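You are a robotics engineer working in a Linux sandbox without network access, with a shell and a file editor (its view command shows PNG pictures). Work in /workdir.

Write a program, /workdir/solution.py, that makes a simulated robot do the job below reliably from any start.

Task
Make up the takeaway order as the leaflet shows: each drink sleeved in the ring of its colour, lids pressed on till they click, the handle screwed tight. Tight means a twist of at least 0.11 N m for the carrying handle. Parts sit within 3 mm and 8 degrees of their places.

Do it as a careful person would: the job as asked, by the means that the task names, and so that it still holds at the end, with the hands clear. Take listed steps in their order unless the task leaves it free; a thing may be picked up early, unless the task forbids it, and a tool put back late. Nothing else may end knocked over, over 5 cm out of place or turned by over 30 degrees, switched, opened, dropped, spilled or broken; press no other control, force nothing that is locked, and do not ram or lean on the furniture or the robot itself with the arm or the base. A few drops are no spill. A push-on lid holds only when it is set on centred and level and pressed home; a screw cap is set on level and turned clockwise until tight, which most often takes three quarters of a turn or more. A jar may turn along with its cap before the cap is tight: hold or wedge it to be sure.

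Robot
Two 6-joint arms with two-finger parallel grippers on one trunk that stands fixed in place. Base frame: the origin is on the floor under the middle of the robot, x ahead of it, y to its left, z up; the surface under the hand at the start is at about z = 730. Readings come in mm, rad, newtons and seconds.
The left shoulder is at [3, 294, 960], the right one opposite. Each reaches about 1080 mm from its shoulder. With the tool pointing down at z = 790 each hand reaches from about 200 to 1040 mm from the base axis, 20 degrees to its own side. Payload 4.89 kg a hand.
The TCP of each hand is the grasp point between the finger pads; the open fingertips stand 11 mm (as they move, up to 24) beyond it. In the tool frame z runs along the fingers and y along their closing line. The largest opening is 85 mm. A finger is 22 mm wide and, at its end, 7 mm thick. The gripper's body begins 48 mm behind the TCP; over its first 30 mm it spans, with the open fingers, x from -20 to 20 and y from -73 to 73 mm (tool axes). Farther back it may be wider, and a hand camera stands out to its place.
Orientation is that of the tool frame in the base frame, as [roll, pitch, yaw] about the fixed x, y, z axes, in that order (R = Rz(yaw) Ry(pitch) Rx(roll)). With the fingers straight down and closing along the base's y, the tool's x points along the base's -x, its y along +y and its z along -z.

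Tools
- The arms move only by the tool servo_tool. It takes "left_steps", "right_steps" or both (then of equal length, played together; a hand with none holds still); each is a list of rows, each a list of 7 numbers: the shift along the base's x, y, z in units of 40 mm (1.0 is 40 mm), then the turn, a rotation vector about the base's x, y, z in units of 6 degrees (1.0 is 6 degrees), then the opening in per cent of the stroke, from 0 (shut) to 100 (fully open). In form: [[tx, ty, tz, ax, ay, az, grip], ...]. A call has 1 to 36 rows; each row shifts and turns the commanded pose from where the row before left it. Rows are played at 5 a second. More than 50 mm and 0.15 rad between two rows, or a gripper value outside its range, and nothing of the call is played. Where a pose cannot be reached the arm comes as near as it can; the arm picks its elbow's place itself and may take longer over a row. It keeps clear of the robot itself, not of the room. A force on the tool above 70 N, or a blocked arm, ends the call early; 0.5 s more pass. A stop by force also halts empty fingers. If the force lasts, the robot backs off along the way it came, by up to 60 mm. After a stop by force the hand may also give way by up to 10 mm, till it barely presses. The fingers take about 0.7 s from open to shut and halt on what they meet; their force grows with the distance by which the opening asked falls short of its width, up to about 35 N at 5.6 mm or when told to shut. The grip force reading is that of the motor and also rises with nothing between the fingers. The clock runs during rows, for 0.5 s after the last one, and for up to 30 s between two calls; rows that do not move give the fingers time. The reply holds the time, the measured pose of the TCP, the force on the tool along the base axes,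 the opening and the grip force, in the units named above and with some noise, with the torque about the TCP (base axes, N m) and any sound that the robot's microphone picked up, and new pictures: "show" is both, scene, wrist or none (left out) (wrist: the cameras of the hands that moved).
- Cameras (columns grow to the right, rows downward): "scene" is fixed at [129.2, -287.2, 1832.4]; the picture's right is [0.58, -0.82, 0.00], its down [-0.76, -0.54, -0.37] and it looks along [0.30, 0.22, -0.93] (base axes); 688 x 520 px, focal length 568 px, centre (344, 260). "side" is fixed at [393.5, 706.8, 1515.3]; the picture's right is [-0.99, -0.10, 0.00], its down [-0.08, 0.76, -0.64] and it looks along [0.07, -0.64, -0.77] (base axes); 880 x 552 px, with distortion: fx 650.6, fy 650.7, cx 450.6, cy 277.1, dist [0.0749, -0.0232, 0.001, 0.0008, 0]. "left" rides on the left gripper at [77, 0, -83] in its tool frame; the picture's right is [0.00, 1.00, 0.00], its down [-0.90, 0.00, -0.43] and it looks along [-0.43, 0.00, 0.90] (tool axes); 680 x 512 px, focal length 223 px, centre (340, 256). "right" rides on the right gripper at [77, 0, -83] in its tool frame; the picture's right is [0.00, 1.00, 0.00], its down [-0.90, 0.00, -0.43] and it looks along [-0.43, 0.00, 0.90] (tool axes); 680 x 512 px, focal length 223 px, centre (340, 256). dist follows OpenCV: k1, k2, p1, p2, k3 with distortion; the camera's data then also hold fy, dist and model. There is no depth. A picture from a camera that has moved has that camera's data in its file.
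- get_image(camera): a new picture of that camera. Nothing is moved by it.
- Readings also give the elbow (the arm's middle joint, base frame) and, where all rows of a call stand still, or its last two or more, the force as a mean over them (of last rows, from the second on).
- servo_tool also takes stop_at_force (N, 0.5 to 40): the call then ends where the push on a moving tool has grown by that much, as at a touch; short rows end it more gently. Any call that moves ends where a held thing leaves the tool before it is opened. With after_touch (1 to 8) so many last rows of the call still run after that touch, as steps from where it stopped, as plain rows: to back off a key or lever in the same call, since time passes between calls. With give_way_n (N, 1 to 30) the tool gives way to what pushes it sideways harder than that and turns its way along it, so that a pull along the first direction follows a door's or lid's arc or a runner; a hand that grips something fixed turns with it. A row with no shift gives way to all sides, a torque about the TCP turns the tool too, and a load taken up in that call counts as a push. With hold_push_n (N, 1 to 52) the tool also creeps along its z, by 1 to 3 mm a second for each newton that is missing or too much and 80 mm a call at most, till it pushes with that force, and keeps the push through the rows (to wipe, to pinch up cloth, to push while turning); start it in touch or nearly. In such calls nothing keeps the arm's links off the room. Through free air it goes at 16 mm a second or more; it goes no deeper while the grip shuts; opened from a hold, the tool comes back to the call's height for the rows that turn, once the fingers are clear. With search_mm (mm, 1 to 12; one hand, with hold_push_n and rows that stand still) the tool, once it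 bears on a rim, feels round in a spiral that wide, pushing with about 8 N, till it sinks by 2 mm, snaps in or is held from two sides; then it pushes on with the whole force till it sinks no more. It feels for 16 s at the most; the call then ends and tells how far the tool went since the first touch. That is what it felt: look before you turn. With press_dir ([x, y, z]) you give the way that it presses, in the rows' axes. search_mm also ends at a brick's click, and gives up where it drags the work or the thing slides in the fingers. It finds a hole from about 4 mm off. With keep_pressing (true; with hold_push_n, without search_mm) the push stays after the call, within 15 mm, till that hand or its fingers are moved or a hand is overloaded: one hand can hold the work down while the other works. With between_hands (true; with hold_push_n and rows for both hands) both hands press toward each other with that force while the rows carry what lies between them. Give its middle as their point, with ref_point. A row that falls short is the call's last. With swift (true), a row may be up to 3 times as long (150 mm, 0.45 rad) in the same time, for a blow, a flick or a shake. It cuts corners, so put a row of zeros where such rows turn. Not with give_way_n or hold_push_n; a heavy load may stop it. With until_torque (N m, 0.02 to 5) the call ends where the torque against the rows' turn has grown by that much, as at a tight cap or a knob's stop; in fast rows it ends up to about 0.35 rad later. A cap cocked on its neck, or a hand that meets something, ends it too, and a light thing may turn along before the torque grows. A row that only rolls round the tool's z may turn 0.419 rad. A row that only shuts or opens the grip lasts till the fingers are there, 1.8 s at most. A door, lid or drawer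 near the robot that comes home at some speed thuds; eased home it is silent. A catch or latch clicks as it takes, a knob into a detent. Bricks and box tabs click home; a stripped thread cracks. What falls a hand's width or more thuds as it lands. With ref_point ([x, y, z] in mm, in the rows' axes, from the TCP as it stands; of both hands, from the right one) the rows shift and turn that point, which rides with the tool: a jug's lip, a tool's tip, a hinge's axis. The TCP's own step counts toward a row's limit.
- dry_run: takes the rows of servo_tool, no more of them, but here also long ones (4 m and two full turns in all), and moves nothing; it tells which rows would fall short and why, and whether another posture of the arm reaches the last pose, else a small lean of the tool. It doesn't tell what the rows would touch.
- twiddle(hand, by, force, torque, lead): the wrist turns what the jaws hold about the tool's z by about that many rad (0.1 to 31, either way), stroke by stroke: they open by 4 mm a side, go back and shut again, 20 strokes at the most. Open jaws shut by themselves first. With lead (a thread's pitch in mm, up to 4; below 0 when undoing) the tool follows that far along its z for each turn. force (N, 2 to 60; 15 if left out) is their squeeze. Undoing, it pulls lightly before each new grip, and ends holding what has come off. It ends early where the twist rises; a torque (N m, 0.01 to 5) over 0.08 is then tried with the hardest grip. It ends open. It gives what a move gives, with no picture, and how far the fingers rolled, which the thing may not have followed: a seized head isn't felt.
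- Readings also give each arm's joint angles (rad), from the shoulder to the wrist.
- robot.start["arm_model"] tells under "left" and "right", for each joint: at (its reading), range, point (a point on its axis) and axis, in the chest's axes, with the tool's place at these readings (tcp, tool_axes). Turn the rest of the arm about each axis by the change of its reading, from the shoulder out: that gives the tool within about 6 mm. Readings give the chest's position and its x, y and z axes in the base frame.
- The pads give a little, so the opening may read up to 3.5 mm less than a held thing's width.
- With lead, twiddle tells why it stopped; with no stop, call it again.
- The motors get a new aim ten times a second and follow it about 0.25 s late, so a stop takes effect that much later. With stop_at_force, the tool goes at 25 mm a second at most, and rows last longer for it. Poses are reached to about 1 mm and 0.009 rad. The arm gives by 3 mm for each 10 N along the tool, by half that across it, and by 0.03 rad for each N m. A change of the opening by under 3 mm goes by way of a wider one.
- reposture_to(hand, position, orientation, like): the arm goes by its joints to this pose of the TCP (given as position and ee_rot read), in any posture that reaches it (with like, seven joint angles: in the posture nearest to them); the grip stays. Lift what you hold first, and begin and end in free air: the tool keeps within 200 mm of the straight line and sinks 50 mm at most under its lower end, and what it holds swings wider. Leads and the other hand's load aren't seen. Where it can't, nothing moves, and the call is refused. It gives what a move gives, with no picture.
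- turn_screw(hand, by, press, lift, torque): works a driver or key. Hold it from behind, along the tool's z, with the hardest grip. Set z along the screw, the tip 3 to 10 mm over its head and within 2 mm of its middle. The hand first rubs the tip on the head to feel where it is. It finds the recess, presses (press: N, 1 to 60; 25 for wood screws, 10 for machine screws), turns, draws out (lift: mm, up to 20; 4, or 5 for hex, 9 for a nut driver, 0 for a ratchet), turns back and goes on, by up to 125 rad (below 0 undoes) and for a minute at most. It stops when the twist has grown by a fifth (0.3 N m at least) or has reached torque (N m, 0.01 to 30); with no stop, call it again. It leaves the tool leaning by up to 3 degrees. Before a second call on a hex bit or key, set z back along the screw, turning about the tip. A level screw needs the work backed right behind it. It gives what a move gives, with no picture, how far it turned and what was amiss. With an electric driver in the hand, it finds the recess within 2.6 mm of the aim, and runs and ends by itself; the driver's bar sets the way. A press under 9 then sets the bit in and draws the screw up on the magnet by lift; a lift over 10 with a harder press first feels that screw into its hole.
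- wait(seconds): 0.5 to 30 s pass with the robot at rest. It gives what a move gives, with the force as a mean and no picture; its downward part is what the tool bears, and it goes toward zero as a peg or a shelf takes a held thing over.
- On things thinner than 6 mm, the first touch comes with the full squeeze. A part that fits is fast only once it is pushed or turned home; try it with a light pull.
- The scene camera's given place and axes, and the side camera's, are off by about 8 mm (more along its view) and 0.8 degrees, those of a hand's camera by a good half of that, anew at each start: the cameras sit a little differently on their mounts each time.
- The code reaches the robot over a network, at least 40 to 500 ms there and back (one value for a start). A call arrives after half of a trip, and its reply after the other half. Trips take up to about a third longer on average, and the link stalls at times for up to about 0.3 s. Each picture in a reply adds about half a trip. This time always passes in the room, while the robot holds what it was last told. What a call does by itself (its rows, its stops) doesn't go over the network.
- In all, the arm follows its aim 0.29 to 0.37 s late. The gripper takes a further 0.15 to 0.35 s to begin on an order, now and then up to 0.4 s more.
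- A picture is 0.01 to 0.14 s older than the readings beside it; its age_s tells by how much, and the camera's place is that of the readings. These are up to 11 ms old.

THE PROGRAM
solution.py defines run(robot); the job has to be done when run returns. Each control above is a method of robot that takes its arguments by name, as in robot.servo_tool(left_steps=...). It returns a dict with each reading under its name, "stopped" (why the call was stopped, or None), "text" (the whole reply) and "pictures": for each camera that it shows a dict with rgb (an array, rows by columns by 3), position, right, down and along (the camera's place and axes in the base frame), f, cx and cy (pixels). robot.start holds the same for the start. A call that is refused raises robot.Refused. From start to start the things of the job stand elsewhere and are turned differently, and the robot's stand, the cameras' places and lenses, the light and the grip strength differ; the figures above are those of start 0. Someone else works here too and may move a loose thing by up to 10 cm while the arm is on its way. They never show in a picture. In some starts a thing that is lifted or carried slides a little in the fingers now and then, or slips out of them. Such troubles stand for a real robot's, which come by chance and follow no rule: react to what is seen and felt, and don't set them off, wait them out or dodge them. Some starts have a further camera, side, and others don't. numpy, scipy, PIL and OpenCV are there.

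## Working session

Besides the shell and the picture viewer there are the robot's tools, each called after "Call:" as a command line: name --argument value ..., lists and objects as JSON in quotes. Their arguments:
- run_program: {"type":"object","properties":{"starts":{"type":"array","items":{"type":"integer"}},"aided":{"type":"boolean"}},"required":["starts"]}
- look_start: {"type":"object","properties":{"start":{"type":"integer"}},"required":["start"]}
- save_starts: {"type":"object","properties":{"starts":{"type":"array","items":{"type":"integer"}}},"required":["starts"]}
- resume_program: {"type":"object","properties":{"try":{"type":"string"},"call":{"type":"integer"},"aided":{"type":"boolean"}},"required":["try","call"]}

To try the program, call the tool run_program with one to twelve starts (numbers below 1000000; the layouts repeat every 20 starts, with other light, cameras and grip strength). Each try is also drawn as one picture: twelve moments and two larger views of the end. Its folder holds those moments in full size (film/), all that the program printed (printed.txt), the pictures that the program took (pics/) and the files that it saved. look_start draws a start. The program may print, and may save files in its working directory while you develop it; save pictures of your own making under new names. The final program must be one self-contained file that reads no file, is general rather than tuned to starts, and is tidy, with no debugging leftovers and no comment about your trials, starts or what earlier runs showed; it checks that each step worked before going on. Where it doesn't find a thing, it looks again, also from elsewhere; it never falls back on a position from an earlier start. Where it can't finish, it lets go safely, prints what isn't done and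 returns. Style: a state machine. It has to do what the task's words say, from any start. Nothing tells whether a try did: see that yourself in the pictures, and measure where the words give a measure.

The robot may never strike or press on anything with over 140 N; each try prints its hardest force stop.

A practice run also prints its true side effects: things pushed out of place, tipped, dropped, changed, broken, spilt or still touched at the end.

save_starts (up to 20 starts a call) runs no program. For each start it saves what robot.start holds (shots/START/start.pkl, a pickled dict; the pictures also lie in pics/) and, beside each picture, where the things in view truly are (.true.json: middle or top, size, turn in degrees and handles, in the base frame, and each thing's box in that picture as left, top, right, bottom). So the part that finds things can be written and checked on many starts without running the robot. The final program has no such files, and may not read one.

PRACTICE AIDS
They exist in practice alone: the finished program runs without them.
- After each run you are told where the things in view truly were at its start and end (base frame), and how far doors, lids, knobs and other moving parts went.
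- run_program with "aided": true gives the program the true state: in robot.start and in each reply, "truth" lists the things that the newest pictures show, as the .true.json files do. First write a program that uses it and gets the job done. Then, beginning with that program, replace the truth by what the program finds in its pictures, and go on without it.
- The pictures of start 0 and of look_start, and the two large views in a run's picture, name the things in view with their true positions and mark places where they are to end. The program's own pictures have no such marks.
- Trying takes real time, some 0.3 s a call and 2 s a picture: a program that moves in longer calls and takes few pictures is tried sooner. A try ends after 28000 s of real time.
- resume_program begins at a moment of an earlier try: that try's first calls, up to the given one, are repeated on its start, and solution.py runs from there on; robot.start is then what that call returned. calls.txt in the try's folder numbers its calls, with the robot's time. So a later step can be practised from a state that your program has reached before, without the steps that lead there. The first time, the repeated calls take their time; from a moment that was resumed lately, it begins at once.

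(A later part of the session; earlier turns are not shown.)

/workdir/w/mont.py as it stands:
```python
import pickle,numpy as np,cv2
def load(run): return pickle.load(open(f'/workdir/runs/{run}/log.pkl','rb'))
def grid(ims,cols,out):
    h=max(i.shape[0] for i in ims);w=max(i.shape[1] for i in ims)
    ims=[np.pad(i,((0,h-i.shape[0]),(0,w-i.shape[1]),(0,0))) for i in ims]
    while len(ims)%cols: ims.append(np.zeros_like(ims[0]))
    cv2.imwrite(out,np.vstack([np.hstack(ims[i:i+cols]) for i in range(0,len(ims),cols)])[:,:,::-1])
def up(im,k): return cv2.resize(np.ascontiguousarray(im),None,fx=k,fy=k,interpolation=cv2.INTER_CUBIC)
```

```bash
cd /workdir && cat src/50_plan.py src/60_job.py
```

```text
# ---------------------------------------------------------------------------------------------------------------------
# Planning
# ---------------------------------------------------------------------------------------------------------------------

APPROACH_GAP, RELEASE_GAP, SQUEEZE = 18.0, 8.0, 7.0  # openings, as against a part's width
LEAST_REACH = 8.0
AMPLE_ROOM = 14.0
YAW_RANGE = 150.0


class Move(NamedTuple):
    """One part's journey in one hand: to its berth, or to a stopover on the table from where it can be taken there."""

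    arm: Arm
    part: Thing
    berth: Berth
    stopover: Optional[Thing] = None


def gripped(kind, pitch=0.0):
    """A part in the tool frame, as it is held when it is taken standing with the hand pitched."""
    part, handling = Thing(kind, np.zeros(3), turn("z", 90.0)), PARTS[kind]
    overlap = (part.height - handling.tip) / 2
    pose = Pose((handling.tip + overlap) * UP, 0.0, pitch)
    return part.into(pose.shifted((overlap - fingertip(handling.width)) * pose.axes[:, 2]))


def holding(held, foot, yaw):
    """The pose in which a part, given in the tool frame, stands upright with its foot there."""
    pose = Pose(foot, yaw, math.degrees(math.atan2(-held.axes[0, 2], -held.axes[2, 2])))
    return pose.shifted(-pose.axes @ held.place)


def cruising(pose, held, skyline):
    """The pose, raised so that the fingers and what they hold pass over everything."""
    hang = fingertip(0.0) if held is None else held.place[2]
    return pose.at_height(skyline + hang)


def askew(arm, pose):
    """The pose, turned so that the camera looks from another side."""
    return pose._replace(yaw=pose.yaw + math.copysign(65.0, arm.heading(pose.place) - pose.yaw))


def spare_reach(scene, arm, kind, foot):
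    """The arm's spare reach as it holds a part upright over a place."""
    held = gripped(kind)
    pose = holding(held, foot, 0.0)
    return arm.spare_reach(cruising(pose, held, scene.skyline(kind)))


def best_pose(scene, arm, held, target, gap):
    """The pose that holds a part as the target stands and leaves the hand most room, or None if none is in reach."""
    heading = arm.heading(target.place)
    if target.kind == "biscuit":
        swings = [wrap(target.yaw + side - heading) for side in (-90.0, 90.0)]
    else:
        swings = np.arange(-YAW_RANGE, YAW_RANGE + 1, 5.0)
    discs = scene.obstacles(apart_from=target)
    distances = np.linalg.norm(discs[:, :2] - target.place[:2], axis=1)
    discs = discs[(distances > 10.0) & (distances < 200.0)]
    points = gripper_points(PARTS[target.kind].width + gap)
    rated = []
    for swing in swings:
        pose = holding(held, target.place, heading + swing)
        reach = arm.spare_reach(cruising(pose, held, scene.skyline(target.kind)))
        if abs(swing) <= YAW_RANGE and reach >= LEAST_REACH - 4.0:
            room = clearances(points @ pose.axes.T + pose.place, discs).min()
            rated.append((min(room, AMPLE_ROOM) + 0.1 * min(room, 3 * AMPLE_ROOM) - abs(swing) / 60, pose))
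    return max(rated, key=lambda entry: entry[0])[1] if rated else None


def best_grasp(scene, arm, part):
    """The pose in which to take a part; the hand is pitched only as far as its reach demands."""
    for pitch in np.arange(0.0, 31.0, 5.0):
        pose = best_pose(scene, arm, gripped(part.kind, pitch), part, APPROACH_GAP)
        if pose:
            return pose
    raise Trouble(f"a {part.kind} is out of reach")


def resting_place(scene, arms, part):
    """The part as it could stand nearby, where all these arms can hold it; a biscuit needs its rack."""
    if part.kind == "biscuit":
        for place in reversed([thing for thing in scene.seen if thing.kind == "biscuit"]):
            if all(flat_distance(place.place, other.place) > 30.0 for other in scene.others()):
                return place
    spots, rooms = scene.free_spots(apart_from=part)
    scores = np.minimum(rooms, 70.0) - 0.03 * np.linalg.norm(spots - part.place, axis=1)
    for index in np.argsort(-scores):
        reach = min(spare_reach(scene, arm, part.kind, spots[index]) for arm in arms)
        if rooms[index] > part.radius + 8.0 and reach >= 2 * LEAST_REACH:
            return part.at(spots[index], np.eye(3))
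    raise Trouble("there is no free spot on the table")


def next_move(scene, arms, last_arm):
    """A move for the leaflet's first unfinished step."""
    kind = scene.open_berths()[0].kind
    parts, berths = scene.stock(kind), scene.open_berths(kind)
    to_part = np.array([[spare_reach(scene, arm, kind, part.place) for part in parts] for arm in arms])
    to_berth = np.array([[spare_reach(scene, arm, kind, scene.goal(berth).place) for berth in berths] for arm in arms])
    to_both = np.minimum(to_part[:, :, None], to_berth[:, None, :])
    costs = np.array([[flat_distance(part.place, scene.goal(berth).place) + 1e6 * (part.colour != berth.colour)
                       for berth in berths] for part in parts]) + 1e3 * (to_both.max(axis=0) < LEAST_REACH)
    pairs = list(zip(*linear_sum_assignment(costs)))
    p, b = min(pairs, key=lambda pair: costs[pair] + 300.0 * (arms[to_both[:, pair[0], pair[1]].argmax()] is not last_arm))
    if to_both[:, p, b].max() >= LEAST_REACH:
        return Move(arms[to_both[:, p, b].argmax()], parts[p], berths[b])
    first, second = arms[to_part[:, p].argmax()], arms[to_berth[:, b].argmax()]
    return Move(first, parts[p], berths[b], resting_place(scene, (first, second), parts[p]))


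# ---------------------------------------------------------------------------------------------------------------------
# The job
# ---------------------------------------------------------------------------------------------------------------------

OVERHEAD = TABLE + 300.0
SURVEY_STOPS = [(460.0, 150.0), (660.0, 150.0), (850.0, 150.0), (850.0, -150.0), (660.0, -150.0), (460.0, -150.0)]
SURVEY_VARIANTS = [(0.0, 0.0), (-60.0, 25.0), (-30.0, -25.0)]  # shift along x, yaw
NUDGES = [(0.0, 0.0), (0.0, 0.0), (1.8, 0.0), (-1.8, 0.0), (0.0, 1.8), (0.0, -1.8)]
SEAT_SLACK = 5.5  # less than any rim stands above its seat
LID_FORCES = (10.0, 16.0)
TIGHT_TORQUE = 0.15  # N m; 0.11 is asked for
MOST_TROUBLES = 7  # in a row


class Job:
    """The state machine.  Each state is a method that returns the next state; a Trouble leads to recover."""

    def __init__(self, robot):
        self.arms = [Arm(robot, "left"), Arm(robot, "right")]
        self.scene = Scene()
        self.views = []
        self.surveys = self.troubles = 0
        self.calibrated = False
        self.move = self.grasp = self.held = None
        self.nudges = []

    def run(self):
        state = self.survey
        while state:
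            try:
                state = state()
            except Trouble as trouble:
                print(f"In {state.__name__}: {trouble}")
                self.troubles += 1
                state = self.recover if self.troubles <= MOST_TROUBLES else self.finish

    # Looking round ---------------------------------------------------------------------------------------------------

    def survey(self):
        """Take pictures of the whole table with both hands, from other places each time."""
        shift, yaw = SURVEY_VARIANTS[self.surveys % len(SURVEY_VARIANTS)]
        self.surveys += 1
        self.views = []
        for arm in self.arms:
            arm.grip = STROKE
            self.rise(arm)
        for x, y in SURVEY_STOPS:
            stops = {arm: Pose(np.array([x + shift, y + 300.0 * arm.side, OVERHEAD]), yaw) for arm in self.arms}
            stopped = play({arm: arm.rows([stop]) for arm, stop in stops.items()})
            if stopped:
                raise Trouble(stopped)
            self.views += [arm.look() for arm in self.arms]
        return self.take_stock if self.calibrated else self.calibrate

    def calibrate(self):
        """Find each hand camera's error from close pictures of the carrier."""
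        carrier = find_carrier(self.views)
        if carrier.support < CARRIER_SUPPORT / 2:
            raise Trouble("the carrier is not in sight")
        for arm in self.arms:
            self.use(arm)
            centre, close = carrier.place + 70.0 * UP, []
            arm.follow([Pose(centre, 70.0 * arm.side).at_height(OVERHEAD - 50.0)])
            for yaw in (70.0, -20.0, -110.0):
                arm.follow([Pose(centre, yaw * arm.side)], STEADY)
                close.append(arm.look())
            arm.follow([arm.pose.at_height(OVERHEAD - 50.0)])
            arm.mount[:] = 0.0
            far = nearest([view for view in self.views if view.mount is arm.mount], carrier.place, 2)
            carrier = calibrate(calibrate(carrier, far), close + far)
            if carrier.support < CALIBRATED_SUPPORT:
                arm.mount[:] = 0.0
                raise Trouble(f"the {arm.name} camera's pictures of the carrier disagree")
        self.scene.carrier, self.calibrated = carrier, True
        return self.take_stock

    def take_stock(self):
        scene = self.scene
        if not (scene.track_carrier(self.views) or scene.track_carrier(self.views, search=True)):
            raise Trouble("the carrier is not in sight")
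        leaflet = find_leaflet(self.views)
        if leaflet.support < LEAFLET_SUPPORT:
            raise Trouble("the leaflet is not in sight")
        scene.leaflet = leaflet
        scene.take_stock(self.views)
        if scene.missing():
            raise Trouble(f"not in sight: {', '.join(scene.missing())}")
        return self.choose

    # Taking a part ---------------------------------------------------------------------------------------------------

    def choose(self):
        if not self.scene.open_berths():
            return self.inspect
        self.move = next_move(self.scene, self.arms, self.arm)
        self.use(self.move.arm)
        return self.approach

    def approach(self):
        """Go over the part and see that it still is where it was."""
        arm, scene, part = self.arm, self.scene, self.move.part
        grasp = best_grasp(scene, arm, part)
        arm.grip = PARTS[part.kind].width + APPROACH_GAP
        hover = grasp.at_height(max(grasp.place[2] + 45.0, TABLE + 100.0))
        views = []
        if part.kind == "biscuit":  # From the pose in which it is taken it is only seen edge-on.
            self.travel(cruising(askew(arm, hover), None, scene.skyline()))
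            views.append(arm.look())
        self.travel(hover)
        seen = fit(part, views + [arm.look()], 8.0, others=scene.around(part))
        if seen.support < CLOSE_SUPPORT:
            raise Trouble(f"the {part.kind} is not where it was")
        scene.replace(part, seen)
        self.move = self.move._replace(part=seen)
        if flat_distance(seen.place, part.place) > 4.0:
            return self.approach
        self.grasp = holding(gripped(part.kind, grasp.pitch), seen.place, grasp.yaw + wrap(seen.yaw - part.yaw))
        return self.take

    def take(self):
        arm, part, grasp = self.arm, self.move.part, self.grasp
        width = PARTS[part.kind].width
        if part.kind == "lid":  # It is held by its dome, with the fingertips on its shoulder to press it home.
            arm.set_grip(width + 4.0)
            arm.follow([grasp.shifted(13.0 * UP)], GENTLE, stop_at_force=5.0)
            arm.trim(grasp.shifted(13.0 * UP))
            arm.sink(18.0, force=2.5)
            if arm.place[2] > grasp.place[2] + 5.0:
                raise Trouble("the fingers met the lid's top")
        else:
            arm.follow([grasp], GENTLE, stop_at_force=5.0)
            arm.trim(grasp, tolerance=0.7)
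        arm.set_grip(width - SQUEEZE)
        if abs(arm.opening - width) > 3.0:
            raise Trouble(f"the fingers missed the {part.kind}")
        self.held = gripped(part.kind, arm.pose.pitch)
        self.held.place = part.into(arm).place * [1, 0, 1]
        self.held.colour = part.colour
        self.scene.replace(part, None)
        arm.heard, self.nudges, self.move.berth.fastened = "", list(NUDGES), False
        if part.kind in FASTENED and self.scene.sits(self.move.berth, part, slack=4.0):
            return self.press if part.kind == "lid" else self.screw
        arm.follow([grasp.shifted(30.0 * UP)], GENTLE)
        return self.set_down if self.move.stopover else self.carry

    def set_down(self):
        self.put_down(self.move.stopover)
        return self.choose

    # Putting it in ---------------------------------------------------------------------------------------------------

    def carry(self):
        """Bring the part over its berth and see that the carrier still is where it was."""
        arm, scene = self.arm, self.scene
        goal = scene.goal(self.move.berth)
        pose = best_pose(scene, arm, self.held, goal, RELEASE_GAP)
        if pose is None:
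            raise Trouble("the carrier is out of this arm's reach")
        self.travel(cruising(pose, self.held, scene.skyline()))
        view = arm.look()
        if not scene.track_carrier([view], screen=self.held.out_of(arm)):
            raise Trouble("the carrier is not where it was")
        self.check_hold(view)
        return self.align

    def align(self):
        """Hold the part just over its berth as a fresh look shows both; after repeated misses, a little beside."""
        arm, scene, berth = self.arm, self.scene, self.move.berth
        if not self.nudges:
            raise Trouble(f"the {berth.kind} does not go home")
        yaw, drop = arm.pose.yaw, PARTS[berth.kind].entry - PARTS[berth.kind].seat
        arm.follow([holding(self.held, scene.goal(berth).place + (drop + 14.0) * UP, yaw)], STEADY)
        view = arm.look()
        if not scene.track_carrier([view], screen=self.held.out_of(arm)):
            raise Trouble("the carrier is not where it was")
        self.check_hold(view)
        above = holding(self.held, scene.goal(berth).place + turn("z", yaw) @ [*self.nudges.pop(0), drop + 3.0], yaw)
        arm.follow([above], GENTLE)
        arm.trim(above, self.held.place)
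        return self.press if berth.kind == "lid" else self.insert

    def insert(self):
        """Lower the part until it rests; where it lands on a rim, feel round for the opening."""
        arm, kind = self.arm, self.move.berth.kind
        for attempt in range(1 if kind == "handle" else 3):
            if attempt:
                arm.feel_round()
            arm.sink(self.height_to_go() + 6.0)
            if self.height_to_go() < SEAT_SLACK:
                return self.screw if kind == "handle" else self.release
        return self.align

    def press(self):
        """Press the lid until it is heard to click."""
        for force in LID_FORCES:
            self.arm.sink(self.height_to_go() + 9.0, force)
            if "snap" in self.arm.heard or "click" in self.arm.heard:
                self.move.berth.fastened = True
                return self.release
        return self.align

    def screw(self):
        """Turn the handle clockwise, stroke by stroke, till it is snug, and then on till the twist shows it tight."""
        arm, scene = self.arm, self.scene
        handle, self.held = self.held.out_of(arm), None
        scene.replace(None, handle)
        heading = arm.heading(handle.place)
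        arm.set_grip(0.0)
        snug = False
        for _ in range(8):
            if snug:
                if arm.twist(handle.place, -30.0, 1.0, 2 * TIGHT_TORQUE) or arm.torque() > TIGHT_TORQUE:
                    self.move.berth.fastened = True
                    return self.release
                snug = False
            else:
                stroke = heading - YAW_RANGE - arm.pose.yaw
                snug = arm.twist(handle.place, stroke, 6.0, TIGHT_TORQUE, hold_push_n=4.0) or arm.torque() > TIGHT_TORQUE
            arm.set_grip(arm.opening + RELEASE_GAP)
            if not scene.track_carrier([arm.look()]):
                raise Trouble("the carrier has moved")
            fresh = holding(gripped("handle"), scene.carrier.place + STUD_SEAT * UP, heading + YAW_RANGE * (not snug))
            arm.follow([fresh._replace(yaw=arm.pose.yaw), fresh])
            arm.trim(fresh, tolerance=0.6)
            arm.set_grip(0.0)
        raise Trouble("the handle does not get tight")

    def release(self):
        self.let_go()
        return self.verify

    def verify(self):
        """See that the part sits in its berth, if need be from a second place."""
        arm, scene, berth = self.arm, self.scene, self.move.berth
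        view = arm.look()
        part = scene.sight(berth, [view])
        if not scene.sits(berth, part):
            self.travel(askew(arm, arm.pose.at_height(TABLE + 200.0)))
            part = scene.sight(berth, [view, arm.look()])
        if not scene.sits(berth, part):
            raise Trouble(f"the {berth.kind} does not sit in its place")
        scene.settle(berth, part)
        self.troubles = 0
        return self.choose

    # Ending ----------------------------------------------------------------------------------------------------------

    def inspect(self):
        """Look at the finished order from all sides; a part that has left its place is done again."""
        arm, scene = self.arm, self.scene
        views = []
        for swing in (-100.0, 0.0, 100.0):
            self.travel(Pose(scene.carrier.place + 200.0 * UP, arm.heading(scene.carrier.place) + swing))
            views.append(arm.look())
        scene.track_carrier(views)
        for berth in scene.berths:
            hidden = berth.kind in ("sleeve", "cup")
            if not hidden and not scene.sits(berth, scene.sight(berth, views), least_support=0.45):
                berth.part = None
                raise Trouble(f"a {berth.kind} has left its place")
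        return self.finish

    def recover(self):
        """Put down what is still in the hand, and look at everything anew."""
        arm, scene = self.arm, self.scene
        if self.held and arm.opening > arm.grip + 2.5:
            part = self.move.part
            arm.follow([cruising(arm.pose, self.held, scene.skyline())], GENTLE)
            self.put_down(part if scene.on_open_table(part.place) else resting_place(scene, [arm], part))
        elif arm.grip < STROKE:
            self.let_go()
        for arm in self.arms:
            self.park(arm)
        return self.survey

    def finish(self):
        """Leave both hands empty and clear, and report."""
        for way_out in (self.recover, self.abandon):
            try:
                way_out()
                break
            except Trouble as trouble:
                print(f"In finish: {trouble}")
        undone = [berth.name for berth in self.scene.open_berths()]
        print(f"Not done: {'; '.join(undone)}" if undone else "The order is made up.")

    def abandon(self):
        """Lower what is held until something bears it, and leave it there."""
        if self.held:
            self.arm.sink(self.held.out_of(self.arm).place[2] - TABLE + 5.0)
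        self.let_go()

    # Motions that the states share -----------------------------------------------------------------------------------

    def use(self, arm):
        self.arm = arm
        for other in self.arms:
            if other is not arm:
                self.park(other)

    def rise(self, arm):
        """Bring an empty hand up overhead, by way of the front of the leaflet if that is known."""
        pose, poses = arm.pose, []
        if pose.place[2] > OVERHEAD - 5.0:
            return
        if self.scene.leaflet:
            pose = pose.at_height(max(pose.place[2], cruising(pose, None, self.scene.skyline()).place[2]))
            poses = [pose, self.scene.before_leaflet(pose)]
            pose = poses[-1]
        pose = pose.at_height(OVERHEAD)
        outward = turn("z", arm.heading(pose.place))[:, 0]
        arm.follow(poses + [pose.shifted(min(0.0, arm.spare_reach(pose) - 30.0) * outward)])

    def park(self, arm):
        rest = Pose(np.array([380.0, 500.0 * arm.side, OVERHEAD]))
        if np.linalg.norm(arm.place - rest.place) > 10.0:
            self.rise(arm)
            arm.follow([rest])

    def travel(self, goal):
        """Go up, across in front of the leaflet, and down to a pose."""
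        arm, scene = self.arm, self.scene
        level = cruising(goal, self.held, scene.skyline()).place[2]
        start, end = (pose.at_height(max(level, pose.place[2])) for pose in (arm.pose, goal))
        arm.follow([start, scene.before_leaflet(start), scene.before_leaflet(end), end, goal],
                   STEADY if self.held else BRISK)

    def check_hold(self, view):
        """See whether the part has slid in the fingers, and note where it now is."""
        arm = self.arm
        if arm.opening < arm.grip + 2.5:
            raise Trouble(f"the {self.held.kind} has slipped out")
        expected = self.held.out_of(arm)
        x, y, z, _, swing, _ = np.kron(np.eye(2), arm.axes.T)
        slides = [[z, y]] if expected.kind == "biscuit" else [[z, y], [x, z, y], [x, z, y, swing]]
        fits = [fit(expected, [view], 0.0, FLAT)] + [fit(expected, [view], 8.0, np.array(slide)) for slide in slides]
        seen = plainest(fits, (0.0, 0.05, 0.12, 0.25))
        if seen.support >= CLOSE_SUPPORT:
            self.held = seen.into(arm)

    def height_to_go(self):
        return max(0.0, self.held.out_of(self.arm).place[2] - self.scene.goal(self.move.berth).place[2])

    def put_down(self, target):
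        """Stand the held part as the target stands, to be taken again."""
        arm, scene = self.arm, self.scene
        pose = best_pose(scene, arm, self.held, target, RELEASE_GAP)
        if pose is None:
            raise Trouble("the free spot is out of reach")
        self.travel(cruising(pose, self.held, scene.skyline()))
        self.check_hold(arm.look())
        pose = holding(self.held, target.place + 25.0 * UP, pose.yaw)
        arm.follow([pose], GENTLE, stop_at_force=5.0)
        arm.trim(pose, self.held.place)
        arm.sink(32.0)
        if self.held.out_of(arm).place[2] > target.place[2] + 8.0:
            raise Trouble(f"the {target.kind} met something before it stood")
        scene.replace(None, target)
        self.let_go()

    def let_go(self):
        arm = self.arm
        self.held = None
        arm.set_grip(arm.opening + RELEASE_GAP)
        if arm.place[2] < TABLE + 170.0:
            arm.follow([arm.pose.shifted(45.0 * UP)], GENTLE)


def run(robot):
    Job(robot).run()
```

```bash
cd /workdir && for d in runs/019_*; do echo "== $d: snaps $(grep -c 'heard.*snap' $d/out.txt) thuds $(grep -c 'heard.*thud' $d/out.txt) other: $(grep heard $d/out.txt | grep -v snap | tr -s ' ' | tr '\n' ';') end: $(tail -1 $d/out.txt | cut -c1-60)"; grep -E 'PRINT|torque' $d/out.txt | cut -c1-220 | head -9; done
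```

```text
== runs/019_start82: snaps 4 thuds 0 other:  end: [498 1031] PRINT The order is made up.
[181 369]    torque -0.003 yaw -123.9 z 879.0
[193 400]    torque 0.003 yaw -123.5 z 874.1
[203 428]    torque 0.010 yaw -123.7 z 873.6
[214 458]    torque 0.020 yaw -123.3 z 873.7
[220 473]    stop row 5 (right hand): the torque grew by the amount asked; the commanded pos [743.8  69.6 874.8] [-0.7, -1.3, 0.5] [-0.04, 0.02, -0.15] 33.7
[225 485]    stop row 13 (right hand): the torque grew by the amount asked; the commanded po [743.9  69.7 875.3] [-0.4, -0.1, 0.2] [-0.01, 0.0, 0.05] 33.7
[282 597] PRINT In take: the fingers missed the sleeve
[498 1031] PRINT The order is made up.
== runs/019_start84: snaps 4 thuds 0 other:  end: [479 926] PRINT The order is made up.
[177 336]    torque 0.017 yaw -124.0 z 879.3
[188 365]    torque 0.020 yaw -124.2 z 874.2
[199 394]    torque 0.020 yaw -124.3 z 873.6
[212 426]    torque 0.003 yaw -124.6 z 873.9
[219 442]    stop row 4 (right hand): the torque grew by the amount asked; the commanded pos [635.2   9.5 874.9] [0.3, -0.2, -0.7] [0.0, -0.02, -0.16] 33.7
[227 458]    stop row 13 (right hand): the torque grew by the amount asked; the commanded po [635.7   9.8 875.7] [0.0, -0.3, 0.6] [0.01, 0.03, -0.04] 33.1
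[479 926] PRINT The order is made up.
== runs/019_start85: snaps 4 thuds 0 other:  end: [475 1034] PRINT The order is made up.
[115 253] PRINT In take: the fingers missed the pot
[193 405]    torque 0.020 yaw -117.9 z 877.8
[204 437]    torque 0.033 yaw -117.4 z 873.8
[215 468]    torque 0.040 yaw -117.1 z 874.6
[225 498]    torque 0.000 yaw -117.1 z 874.0
[232 516]    stop row 5 (right hand): the torque grew by the amount asked; the commanded pos [595.   80.2 876.4] [1.2, -0.6, 0.0] [0.0, 0.01, -0.2] 33.7
[241 532]    stop row 10 (right hand): the torque grew by the amount asked; the commanded po [595.6  80.2 875.2] [0.1, 0.5, -0.1] [0.0, 0.01, -0.16] 33.6
[475 1034] PRINT The order is made up.
== runs/019_start86: snaps 4 thuds 1 other: [234 501] heard thud; end: [467 979] PRINT The order is made up.
[163 330]    torque -0.017 yaw -125.8 z 880.0
[174 360]    torque 0.013 yaw -125.7 z 873.9
[185 390]    torque 0.023 yaw -125.9 z 873.5
[196 420]    torque 0.020 yaw -125.7 z 873.9
[202 437]    stop row 4 (right hand): the torque grew by the amount asked; the commanded pos [634.4 -16.8 874.8] [-0.1, -0.5, 0.7] [0.0, 0.03, -0.15] 33.7
[207 450]    stop row 14 (right hand): the torque grew by the amount asked; the commanded po [634.5 -16.4 875.5] [0.9, 0.4, -0.5] [0.02, 0.0, -0.2] 33.6
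[234 501] PRINT In carry: stopped in row 11 (right hand): the held thing left the tool; the commanded pose is now the measured one
[467 979] PRINT The order is made up.
== runs/019_start87: snaps 4 thuds 0 other:  end: [476 1082] PRINT The order is made up.
[28 59] PRINT In calibrate: the left camera's pictures of the carrier disagree
[191 423]    torque 0.013 yaw -131.8 z 878.2
[203 457]    torque 0.017 yaw -132.5 z 874.3
[214 489]    torque 0.003 yaw -132.0 z 872.5
[225 521]    torque 0.010 yaw -132.4 z 873.6
[232 539]    stop row 4 (right hand): the torque grew by the amount asked; the commanded pos [669.6 -84.  874.9] [-0.3, 0.5, 0.9] [-0.01, -0.02, -0.17] 33.6
[237 553]    stop row 14 (right hand): the torque grew by the amount asked; the commanded po [669.5 -83.1 874. ] [0.2, 0.1, 0.2] [-0.03, 0.04, -0.2] 33.6
[476 1082] PRINT The order is made up.
== runs/019_start88: snaps 4 thuds 0 other:  end: [440 889] PRINT The order is made up.
[163 315]    torque 0.027 yaw -119.6 z 877.8
[175 346]    torque 0.007 yaw -119.4 z 874.5
[187 376]    torque 0.023 yaw -119.9 z 873.4
[198 406]    torque 0.000 yaw -119.1 z 873.7
[205 422]    stop row 5 (right hand): the torque grew by the amount asked; the commanded pos [575.4  36.7 875.5] [-0.5, 0.9, 0.3] [0.03, 0.06, -0.2] 33.7
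[210 435]    stop row 10 (right hand): the torque grew by the amount asked; the commanded po [574.9  37.  875.3] [-0.5, 0.5, -0.4] [0.01, -0.05, -0.16] 33.7
[440 889] PRINT The order is made up.
== runs/019_start92: snaps 4 thuds 0 other:  end: [461 1195] PRINT The order is made up.
[175 449]    torque 0.017 yaw -162.8 z 878.5
[185 483]    torque 0.027 yaw -163.2 z 873.3
[196 518]    torque 0.013 yaw -163.3 z 874.8
[207 554]    torque -0.003 yaw -162.9 z 874.7
[217 579]    stop row 5 (left hand): the torque grew by the amount asked; the commanded pose [747.1 123.7 874.8] [0.6, 0.2, 0.4] [-0.03, -0.05, -0.18] 33.6
[222 594]    stop row 12 (left hand): the torque grew by the amount asked; the commanded pos [747.3 123.7 875.4] [-0.3, 0.7, 0.8] [0.01, 0.02, -0.05] 33.7
[461 1195] PRINT The order is made up.
== runs/019_start93: snaps 4 thuds 0 other:  end: [514 1136] PRINT The order is made up.
[99 224] PRINT In take: the fingers missed the pot
[201 430]    torque 0.013 yaw -124.6 z 878.8
[213 463]    torque 0.023 yaw -124.5 z 873.8
[225 497]    torque 0.023 yaw -124.9 z 874.4
[236 528]    torque 0.003 yaw -124.8 z 873.9
[244 547]    stop row 5 (right hand): the torque grew by the amount asked; the commanded pos [594.  -18.8 876.2] [0.4, 0.5, 1.4] [-0.03, 0.0, -0.2] 33.7
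[249 561]    stop row 13 (right hand): the torque grew by the amount asked; the commanded po [594.4 -19.1 875.4] [0.8, 0.5, -0.8] [0.02, -0.01, -0.03] 33.6
[410 913] PRINT In take: stopped in row 3 (right hand): the held thing left the tool; the commanded pose is now the measured one
[514 1136] PRINT The order is made up.
== runs/019_start94: snaps 4 thuds 0 other:  end: [474 1062] PRINT The order is made up.
[167 360]    torque -0.007 yaw -117.5 z 878.2
[178 391]    torque 0.023 yaw -117.1 z 874.1
[190 424]    torque 0.023 yaw -116.9 z 874.7
[201 457]    torque 0.020 yaw -117.0 z 873.9
[208 475]    stop row 5 (right hand): the torque grew by the amount asked; the commanded pos [584.9  79.7 875.1] [-0.5, 0.1, 1.1] [-0.02, 0.0, -0.16] 33.9
[213 489]    stop row 13 (right hand): the torque grew by the amount asked; the commanded po [585.8  80.5 875.6] [0.2, -0.5, 0.3] [-0.03, -0.01, -0.21] 33.2
[321 736] PRINT In carry: stopped in row 8 (right hand): the held thing left the tool; the commanded pose is now the measured one
[474 1062] PRINT The order is made up.
== runs/019_start95: snaps 4 thuds 0 other:  end: [500 948] PRINT The order is made up.
[185 347]    torque 0.003 yaw -174.2 z 877.7
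[196 376]    torque 0.020 yaw -174.3 z 874.2
[208 406]    torque 0.010 yaw -174.1 z 874.7
[218 434]    torque 0.017 yaw -174.0 z 874.9
[228 453]    stop row 5 (left hand): the torque grew by the amount asked; the commanded pose [625.1  20.8 875.1] [0.6, 0.4, 1.2] [-0.06, 0.0, -0.21] 33.6
[234 466]    stop row 10 (left hand): the torque grew by the amount asked; the commanded pos [624.6  19.5 876.4] [-0.4, 0.8, 0.3] [-0.03, 0.01, -0.1] 33.6
[500 948] PRINT The order is made up.
== runs/019_start96: snaps 0 thuds 1 other: [68 167] heard thud; end: [211 499] PRINT Not done: biscuit in slot 1; cream pot in we
[68 167] PRINT In carry: stopped in row 17 (right hand): the held thing left the tool; the commanded pose is now the measured one
[89 205] PRINT In take_stock: not in sight: biscuit
[109 253] PRINT In take_stock: not in sight: biscuit
[129 301] PRINT In take_stock: not in sight: biscuit
[149 349] PRINT In take_stock: not in sight: biscuit
[169 394] PRINT In take_stock: not in sight: biscuit
[189 438] PRINT In take_stock: not in sight: biscuit
[209 485] PRINT In take_stock: not in sight: biscuit
[211 499] PRINT Not done: biscuit in slot 1; cream pot in well 1; cream pot in well 2; cream pot in well 3; cream pot in well 4; handle screwed tight; sleeve at the green ring; sleeve at the blue ring; sleeve at the oran
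== runs/019_start97: snaps 4 thuds 0 other:  end: [434 893] PRINT The order is made up.
[161 312]    torque 0.020 yaw -128.1 z 878.7
[173 343]    torque 0.040 yaw -128.7 z 874.5
[184 373]    torque 0.030 yaw -128.5 z 873.3
[194 401]    torque 0.023 yaw -128.4 z 874.5
[202 419]    stop row 4 (right hand): the torque grew by the amount asked; the commanded pos [695.8 -21.2 874.2] [0.6, 1.2, 1.1] [-0.06, 0.02, -0.19] 33.5
[208 433]    stop row 14 (right hand): the torque grew by the amount asked; the commanded po [695.2 -20.7 875.9] [-0.2, -0.2, -0.8] [0.01, -0.01, -0.19] 33.1
[434 893] PRINT The order is made up.
```

```bash
cd /workdir && cat w/dev.py && cat w/e2.py && cat w/t13.py && cat w/mkres.py && ls runs/019_start96 && ls -la shots | head -30
```

```text
import glob,pickle,time,sys
for _f in sorted(glob.glob('/workdir/src/[0-9]*.py')): exec(compile(open(_f).read(),_f,'exec'))
import mont, geo
np.set_printoptions(suppress=True,linewidth=200,precision=2)
def draw(view,things,k=1,col=(0,255,0)):
    im=mont.up(view.rgb,k)
    for t in things:
        P=t.to_base(t.outline(view.eye)[0]);s=view.sees(P)
        for (u,v),ok in zip(view.project(P),s):
            cv2.circle(im,(int((u+.5)*k),int((v+.5)*k)),0 if k<3 else 1,col if ok else (255,0,255),-1)
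    return im
def crop(view,t,k=3,r=70,things=None):
    u,v=view.project(t.to_base([0,0,t.height*.6])).astype(int);im=np.pad(draw(view,things or [t],k),((r*k,r*k),(r*k,r*k),(0,0)))
    u=np.clip(u,0,679);v=np.clip(v,0,511)
    return im[v*k:(v+2*r)*k,u*k:(u+2*r)*k]
def survey(run):
    L=mont.load(run);M={'left':np.zeros(6),'right':np.zeros(6)}
    S=[View(r['pictures'][n],M[n],85) for t,n,r in L if t=='survey']
    K={h:[View(r['pictures'][n],M[n],85) for t,n,r in L if t=='cal' and n==h] for h in M}
    return M,S,K
import json,os
def TH(t):
    if t is None: return None
    x=Thing(*t[:3]);x.colour,x.support=t[3:5];return x
class Run:
    def __init__(s,name):
        s.dir=glob.glob(f'/workdir/runs/{name}')[-1];s.log=pickle.load(open(s.dir+'/log.pkl','rb'))
        s.states=[e for e in s.log if e[0]=='state'];s.mounts=s.states[-1][3]['mounts'];s.fits=[e for e in s.log if e[0]=='fit'];s.calls={e[1]:e for e in s.log if e[0]=='call'}
    def view(s,id):
        n=id if isinstance(id,int) else id[0];_,id,p,png=[e for e in s.log if e[0]=='pic' and e[1][0]==n][0]
        v=View(dict(p,rgb=cv2.imdecode(png,1)),s.mounts[id[1]],id[2]);v.id=id;return v
    def scene(s,n):
        d=[e for e in s.states if e[1]<=n][-1][3];sc=Scene();sc.carrier=TH(d['carrier']);sc.leaflet=TH(d['leaflet']);sc.loose=[TH(t) for t in d['loose']];sc.seen=[TH(t) for t in d['seen']]
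        for b,t in zip(sc.berths,d['berths']): b.part=TH(t)
        return sc,d
def label(im,t):
    im=im.copy();cv2.putText(im,t,(3,14),0,.45,(0,255,255),1);return im
def run(robot):
    try:
        j=D['job']=Job(Rob(robot));sc=j.scene
        j.survey();j.calibrate();j.take_stock()
        rng=np.random.default_rng(int(sc.carrier.place[0]*10))
        while sc.open_berths():
            try:
                j.choose();arm=j.arm;b=j.move.berth;part=j.move.part
                s=j.approach()
                while s==j.approach: s=j.approach()
                j.take()
                pose=best_pose(sc,arm,j.held,j.move.stopover or sc.goal(b),RELEASE_GAP)
                goal=cruising(pose,j.held,sc.skyline());start=arm.pose.at_height(goal.place[2])
                rows=arm.rows([start,sc.before_leaflet(start),sc.before_leaflet(goal),goal],STEADY)+[arm.row()]*3
                k=int(rng.integers(0,min(9,len(rows)-3) if rng.random()<.7 else len(rows)-3))
                arm.grip=arm.opening+4
                for r in rows[k:]: r[6]=arm.row()[6]
                P('DROP',b.kind,k,len(rows),part.place)
                arm.play(rows[:k+5]);j.held=None
                arm.follow([arm.pose.at_height(goal.place[2])])
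            except Trouble as t:
                P('TROUBLE',t);j.let_go();sc.replace(j.move.part,None)
            b.part=sc.goal(b).into(sc.carrier)
        j.recover();j.survey();j.survey()
    except Exception: P(traceback.format_exc());raise
    finally: pickle.dump(D['log'],open('log.pkl','wb'))
from dev import *
ims=[]
for r in sys.argv[1:]:
    R=Run(r);ids=[e[1] for e in R.log if e[0]=='pic'][-24:];V=[R.view(i) for i in ids]
    g=level_grid((280,1000,-680,680),TABLE+8,1.0);best=np.full(g.shape[:2],1e9);im=np.zeros(g.shape,np.uint8)
    for v in V:
        d=np.linalg.norm(g-v.eye,axis=-1)+1e6*~v.sees(g);m=d<best;im[m]=sample(v.rgb,v.project(g))[m];best=np.minimum(best,d)
    ims.append(label(np.ascontiguousarray(im[::-1,::-1]),r))
mont.grid(ims,1,'a.png')
# usage: mkres.py out.py run:call ...   -> embeds job states for resume experiments
from dev import *
import base64,zlib
S={}
for a in sys.argv[2:]:
    r,n=a.split(':');R=Run(r);n=int(n);e=[e for e in R.states if e[1]<=n][-1]
    S[round(R.calls[n][3]['clock'])]=(e[2],e[3]);print(a,e[1],e[2])
open(sys.argv[1],'w').write('''

import base64,zlib
SAVED=pickle.loads(zlib.decompress(base64.b64decode(%r)))
def TH(t):
    if t is None: return None
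    x=Thing(*t[:3]);x.colour,x.support=t[3:5];return x
MODEL=%r
def restore(robot):
    robot.start.setdefault('arm_model',MODEL)
    j=D['job']=Job(Rob(robot));name,d=SAVED[min(SAVED,key=lambda t:abs(t-robot.start['clock']))];sc=j.scene
    for a,g in zip(j.arms,d['grips']): a.mount[:]=d['mounts'][a.name];a.grip=g
    j.arm=[a for a in j.arms if a.name==d['arm']][0];j.calibrated=True
    sc.carrier=TH(d['carrier']);sc.leaflet=TH(d['leaflet']);sc.loose=[TH(t) for t in d['loose']];sc.seen=[TH(t) for t in d['seen']]
    for b,t in zip(sc.berths,d['berths']): b.part=TH(t)
    j.held=TH(d['held'])
    if d['move']:
        p=TH(d['move'][0]);p=([q for q in sc.loose if flat_distance(q.place,p.place)<.01]+[p])[0]
        j.move=Move(j.arm,p,sc.berths[d['move'][1]],TH(d['move'][2]))
    return j,name
def run(robot):
    try: experiment(*restore(robot))
    except Exception: P(traceback.format_exc());raise
    finally: pickle.dump(D['log'],open('log.pkl','wb'))
'''%(base64.b64encode(zlib.compress(pickle.dumps(S))),pickle.load(open(glob.glob('/workdir/shots/0/start.pkl')[0],'rb'))['arm_model']))
calls.txt
film
film.png
log.pkl
out.txt
pics
printed.txt
solution.py
total 88
drwxr-xr-x 22 agent agent 4096 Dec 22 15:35 .
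drwxr-xr-x  8 agent agent 4096 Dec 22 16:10 ..
drwxr-xr-x  3 agent agent 4096 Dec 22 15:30 0
drwxr-xr-x  3 agent agent 4096 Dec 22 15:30 1
drwxr-xr-x  3 agent agent 4096 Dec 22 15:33 10
drwxr-xr-x  3 agent agent 4096 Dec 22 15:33 11
drwxr-xr-x  3 agent agent 4096 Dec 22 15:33 12
drwxr-xr-x  3 agent agent 4096 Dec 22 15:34 13
drwxr-xr-x  3 agent agent 4096 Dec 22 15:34 14
drwxr-xr-x  3 agent agent 4096 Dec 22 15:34 15
drwxr-xr-x  3 agent agent 4096 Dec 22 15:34 16
drwxr-xr-x  3 agent agent 4096 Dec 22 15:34 17
drwxr-xr-x  3 agent agent 4096 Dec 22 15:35 18
drwxr-xr-x  3 agent agent 4096 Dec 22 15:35 19
drwxr-xr-x  3 agent agent 4096 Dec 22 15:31 2
drwxr-xr-x  3 agent agent 4096 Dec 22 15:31 3
drwxr-xr-x  3 agent agent 4096 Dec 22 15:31 4
drwxr-xr-x  3 agent agent 4096 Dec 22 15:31 5
drwxr-xr-x  3 agent agent 4096 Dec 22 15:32 6
drwxr-xr-x  3 agent agent 4096 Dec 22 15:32 7
drwxr-xr-x  3 agent agent 4096 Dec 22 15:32 8
drwxr-xr-x  3 agent agent 4096 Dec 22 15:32 9
```

```bash
cd /workdir && for f in runs/0{0,1}*/out.txt; do case $f in *018_*|*013_*|*014_*|*015_*|*016_*|*017_*) continue;; esac; awk -v f=$f '/=====/{m=$0;n++} /take done/{t=$0} /stop.*left the tool|has slipped out/{print f, "grasp#" n; print "   " substr(m,1,120); print "   " substr(t,1,100); print "   " substr($0,1,12) substr($0,90,60)}' $f; done; ls runs | cut -c1-3 | uniq -c
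```

```text
runs/005_start0/out.txt grasp#
   
   
   right t 330.0.2 F [-0.9 -0.2  5.6] M [-0.12, -0.09, -0.01] stopped in ro
runs/012_start70/out.txt grasp#15
   [427 875] ===== right cup/red [ 732.  -327.8  730. ] yaw 0.0 tilt 0.0 sup 0.65 -> cup at the red ring None
   [432 888] take done [ 730.4 -329.1  828.4] yaw -4 pitch 0 w 57.7 42.7 foot 30.7
   [433 890]   s n [ 729.2 -256.4  958.2] [0.2, -1.7, -0.4] [0.15, 0.02, 0.
runs/012_start70/out.txt grasp#15
   [427 875] ===== right cup/red [ 732.  -327.8  730. ] yaw 0.0 tilt 0.0 sup 0.65 -> cup at the red ring None
   [432 888] take done [ 730.4 -329.1  828.4] yaw -4 pitch 0 w 57.7 42.7 foot 30.7
   [433 890] PRhe commanded pose is now the measured one
runs/012_start71/out.txt grasp#10
   [266 548] ===== right sleeve [ 648.  -444.8  730. ] yaw 0.0 tilt 0.0 sup 0.81 -> sleeve at the orange ring None
   [273 561] take done [ 648.8 -445.7  797.2] yaw -15 pitch -0 w 56.5 26.2 foot 30.3
   [274 564]   s n [ 673.4 -382.8  927.2] [-0.2, -1.0, -1.1] [0.11, -0.05, 
runs/012_start71/out.txt grasp#10
   [266 548] ===== right sleeve [ 648.  -444.8  730. ] yaw 0.0 tilt 0.0 sup 0.81 -> sleeve at the orange ring None
   [273 561] take done [ 648.8 -445.7  797.2] yaw -15 pitch -0 w 56.5 26.2 foot 30.3
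   [274 564] PRhe commanded pose is now the measured one
runs/012_start71/out.txt grasp#15
   [366 742] ===== left cup/blue [645.7 505.  730. ] yaw 0.0 tilt 0.0 sup 0.85 -> cup at the blue ring None
   [374 757] take done [644.7 504.7 828.4] yaw 21 pitch -0 w 46.6 0.1 foot 31.6
   [375 758]   now [644.6 504.7 828.2] [-0.5, -0.3, 0.0] [-0.04, -0.01, 0.0
runs/012_start71/out.txt grasp#15
   [366 742] ===== left cup/blue [645.7 505.  730. ] yaw 0.0 tilt 0.0 sup 0.85 -> cup at the blue ring None
   [374 757] take done [644.7 504.7 828.4] yaw 21 pitch -0 w 46.6 0.1 foot 31.6
   [375 758] PR commanded pose is now the measured one
runs/012_start71/out.txt grasp#23
   [566 1126] ===== left lid [515.  369.3 730. ] yaw 0.0 tilt 0.0 sup 0.82 -> lid at the red ring None
   [577 1148] take done [515.2 369.7 785.8] yaw 11 pitch -1 w 52.4 41.5 foot 28.8
   [578 1150]   now [514.1 366.2 919.5] [-1.1, 0.8, -0.4] [-0.04, -0.1, -0.
runs/012_start71/out.txt grasp#23
   [566 1126] ===== left lid [515.  369.3 730. ] yaw 0.0 tilt 0.0 sup 0.82 -> lid at the red ring None
   [577 1148] take done [515.2 369.7 785.8] yaw 11 pitch -1 w 52.4 41.5 foot 28.8
   [578 1150] Pe commanded pose is now the measured one
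runs/012_start71/out.txt grasp#24
   [600 1189] ===== left lid [508.6 375.  730. ] yaw 0.0 tilt 0.0 sup 0.84 -> lid at the red ring None
   [610 1209] take done [508.  376.  785.8] yaw 12 pitch 0 w 52.7 41.1 foot 28.8
   [611 1211]   now [507.4 375.3 832.3] [-0.6, -0.7, -0.1] [0.02, -0.03, 0.
runs/012_start71/out.txt grasp#24
   [600 1189] ===== left lid [508.6 375.  730. ] yaw 0.0 tilt 0.0 sup 0.84 -> lid at the red ring None
   [610 1209] take done [508.  376.  785.8] yaw 12 pitch 0 w 52.7 41.1 foot 28.8
   [611 1211] Pe commanded pose is now the measured one
runs/012_start78/out.txt grasp#18
   [374 784] ===== left cup/blue [920. 450. 730.] yaw 0.0 tilt 0.0 sup 0.00 -> cup at the blue ring None
   [380 795] take done [921.2 450.  827.5] yaw 11 pitch -0 w 58.1 21.7 foot 30.3
   [381 799]    no [771.3 246.1 955.4] [1.2, 2.8, -2.3] [-0.21, 0.13, 0.02]
runs/012_start78/out.txt grasp#18
   [374 784] ===== left cup/blue [920. 450. 730.] yaw 0.0 tilt 0.0 sup 0.00 -> cup at the blue ring None
   [380 795] take done [921.2 450.  827.5] yaw 11 pitch -0 w 58.1 21.7 foot 30.3
   [381 799] PRe commanded pose is now the measured one
runs/019_start86/out.txt grasp#9
   [228 486] ===== right sleeve [ 863.3 -299.   730. ] yaw 0.0 tilt 0.0 sup 0.73 -> sleeve at the orange ring None
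   [233 498] take done [ 862.1 -299.2  795.9] yaw 34 pitch -0 w 57.2 17.2 foot 27.2
   [234 501]   s n [ 791.  -267.1  927.8] [0.8, -0.7, -1.3] [0.09, 0.01, 0.
runs/019_start86/out.txt grasp#9
   [228 486] ===== right sleeve [ 863.3 -299.   730. ] yaw 0.0 tilt 0.0 sup 0.73 -> sleeve at the orange ring None
   [233 498] take done [ 862.1 -299.2  795.9] yaw 34 pitch -0 w 57.2 17.2 foot 27.2
   [234 501] PRhe commanded pose is now the measured one
runs/019_start93/out.txt grasp#17
   [402 892] ===== right lid [ 554.7 -305.6  730. ] yaw 0.0 tilt 0.0 sup 0.89 -> lid at the orange ring None
   [389 864] take done [ 677.  -302.7  827.6] yaw -2 pitch -0 w 57.7 24.4 foot 30.7
   [410 913]    no [ 553.7 -306.8  787. ] [-0.3, -0.7, -0.1] [-0.02, 0.03, 
runs/019_start93/out.txt grasp#17
   [402 892] ===== right lid [ 554.7 -305.6  730. ] yaw 0.0 tilt 0.0 sup 0.89 -> lid at the orange ring None
   [389 864] take done [ 677.  -302.7  827.6] yaw -2 pitch -0 w 57.7 24.4 foot 30.7
   [410 913] PR commanded pose is now the measured one
runs/019_start94/out.txt grasp#14
   [314 721] ===== right cup/green [ 602.6 -139.6  730. ] yaw 0.0 tilt 0.0 sup 0.77 -> cup at the green ring None
   [320 734] take done [ 602.2 -139.5  827. ] yaw 20 pitch -0 w 56.6 13.4 foot 29.6
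   [321 736]    no [ 601.3 -137.3  957. ] [0.9, -0.5, -0.1] [0.05, 0.06, -0
runs/019_start94/out.txt grasp#14
   [314 721] ===== right cup/green [ 602.6 -139.6  730. ] yaw 0.0 tilt 0.0 sup 0.77 -> cup at the green ring None
   [320 734] take done [ 602.2 -139.5  827. ] yaw 20 pitch -0 w 56.6 13.4 foot 29.6
   [321 736] PRe commanded pose is now the measured one
runs/019_start96/out.txt grasp#2
   [59 146] ===== right biscuit [360.7  89.3 735. ] yaw 87.7 tilt 0.0 sup 0.84 -> biscuit in slot 1 None
   [67 163] take done [360.2  89.7 818.4] yaw -2 pitch -0 w 10.0 13.9 foot 33.7
   [68 167]     n [635.8  -6.6 932.9] [0.5, 0.8, -0.6] [-0.01, -0.02, -0.02
runs/019_start96/out.txt grasp#2
   [59 146] ===== right biscuit [360.7  89.3 735. ] yaw 87.7 tilt 0.0 sup 0.84 -> biscuit in slot 1 None
   [67 163] take done [360.2  89.7 818.4] yaw -2 pitch -0 w 10.0 13.9 foot 33.7
   [68 167] PRIe commanded pose is now the measured one
      1 002
      1 003
      1 004
      1 005
     10 006
      1 007
      1 008
      1 009
      1 010
      3 011
      6 012
      1 013
      1 014
      1 015
      1 016
      1 017
      5 018
     12 019
```

```bash
cd /workdir/w && python3 t13.py 018_start0 018_start24 && cp a.png a1.png && python3 t13.py 018_start25 018_start27 && cp a.png a2.png
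```

```text
(no output)
```

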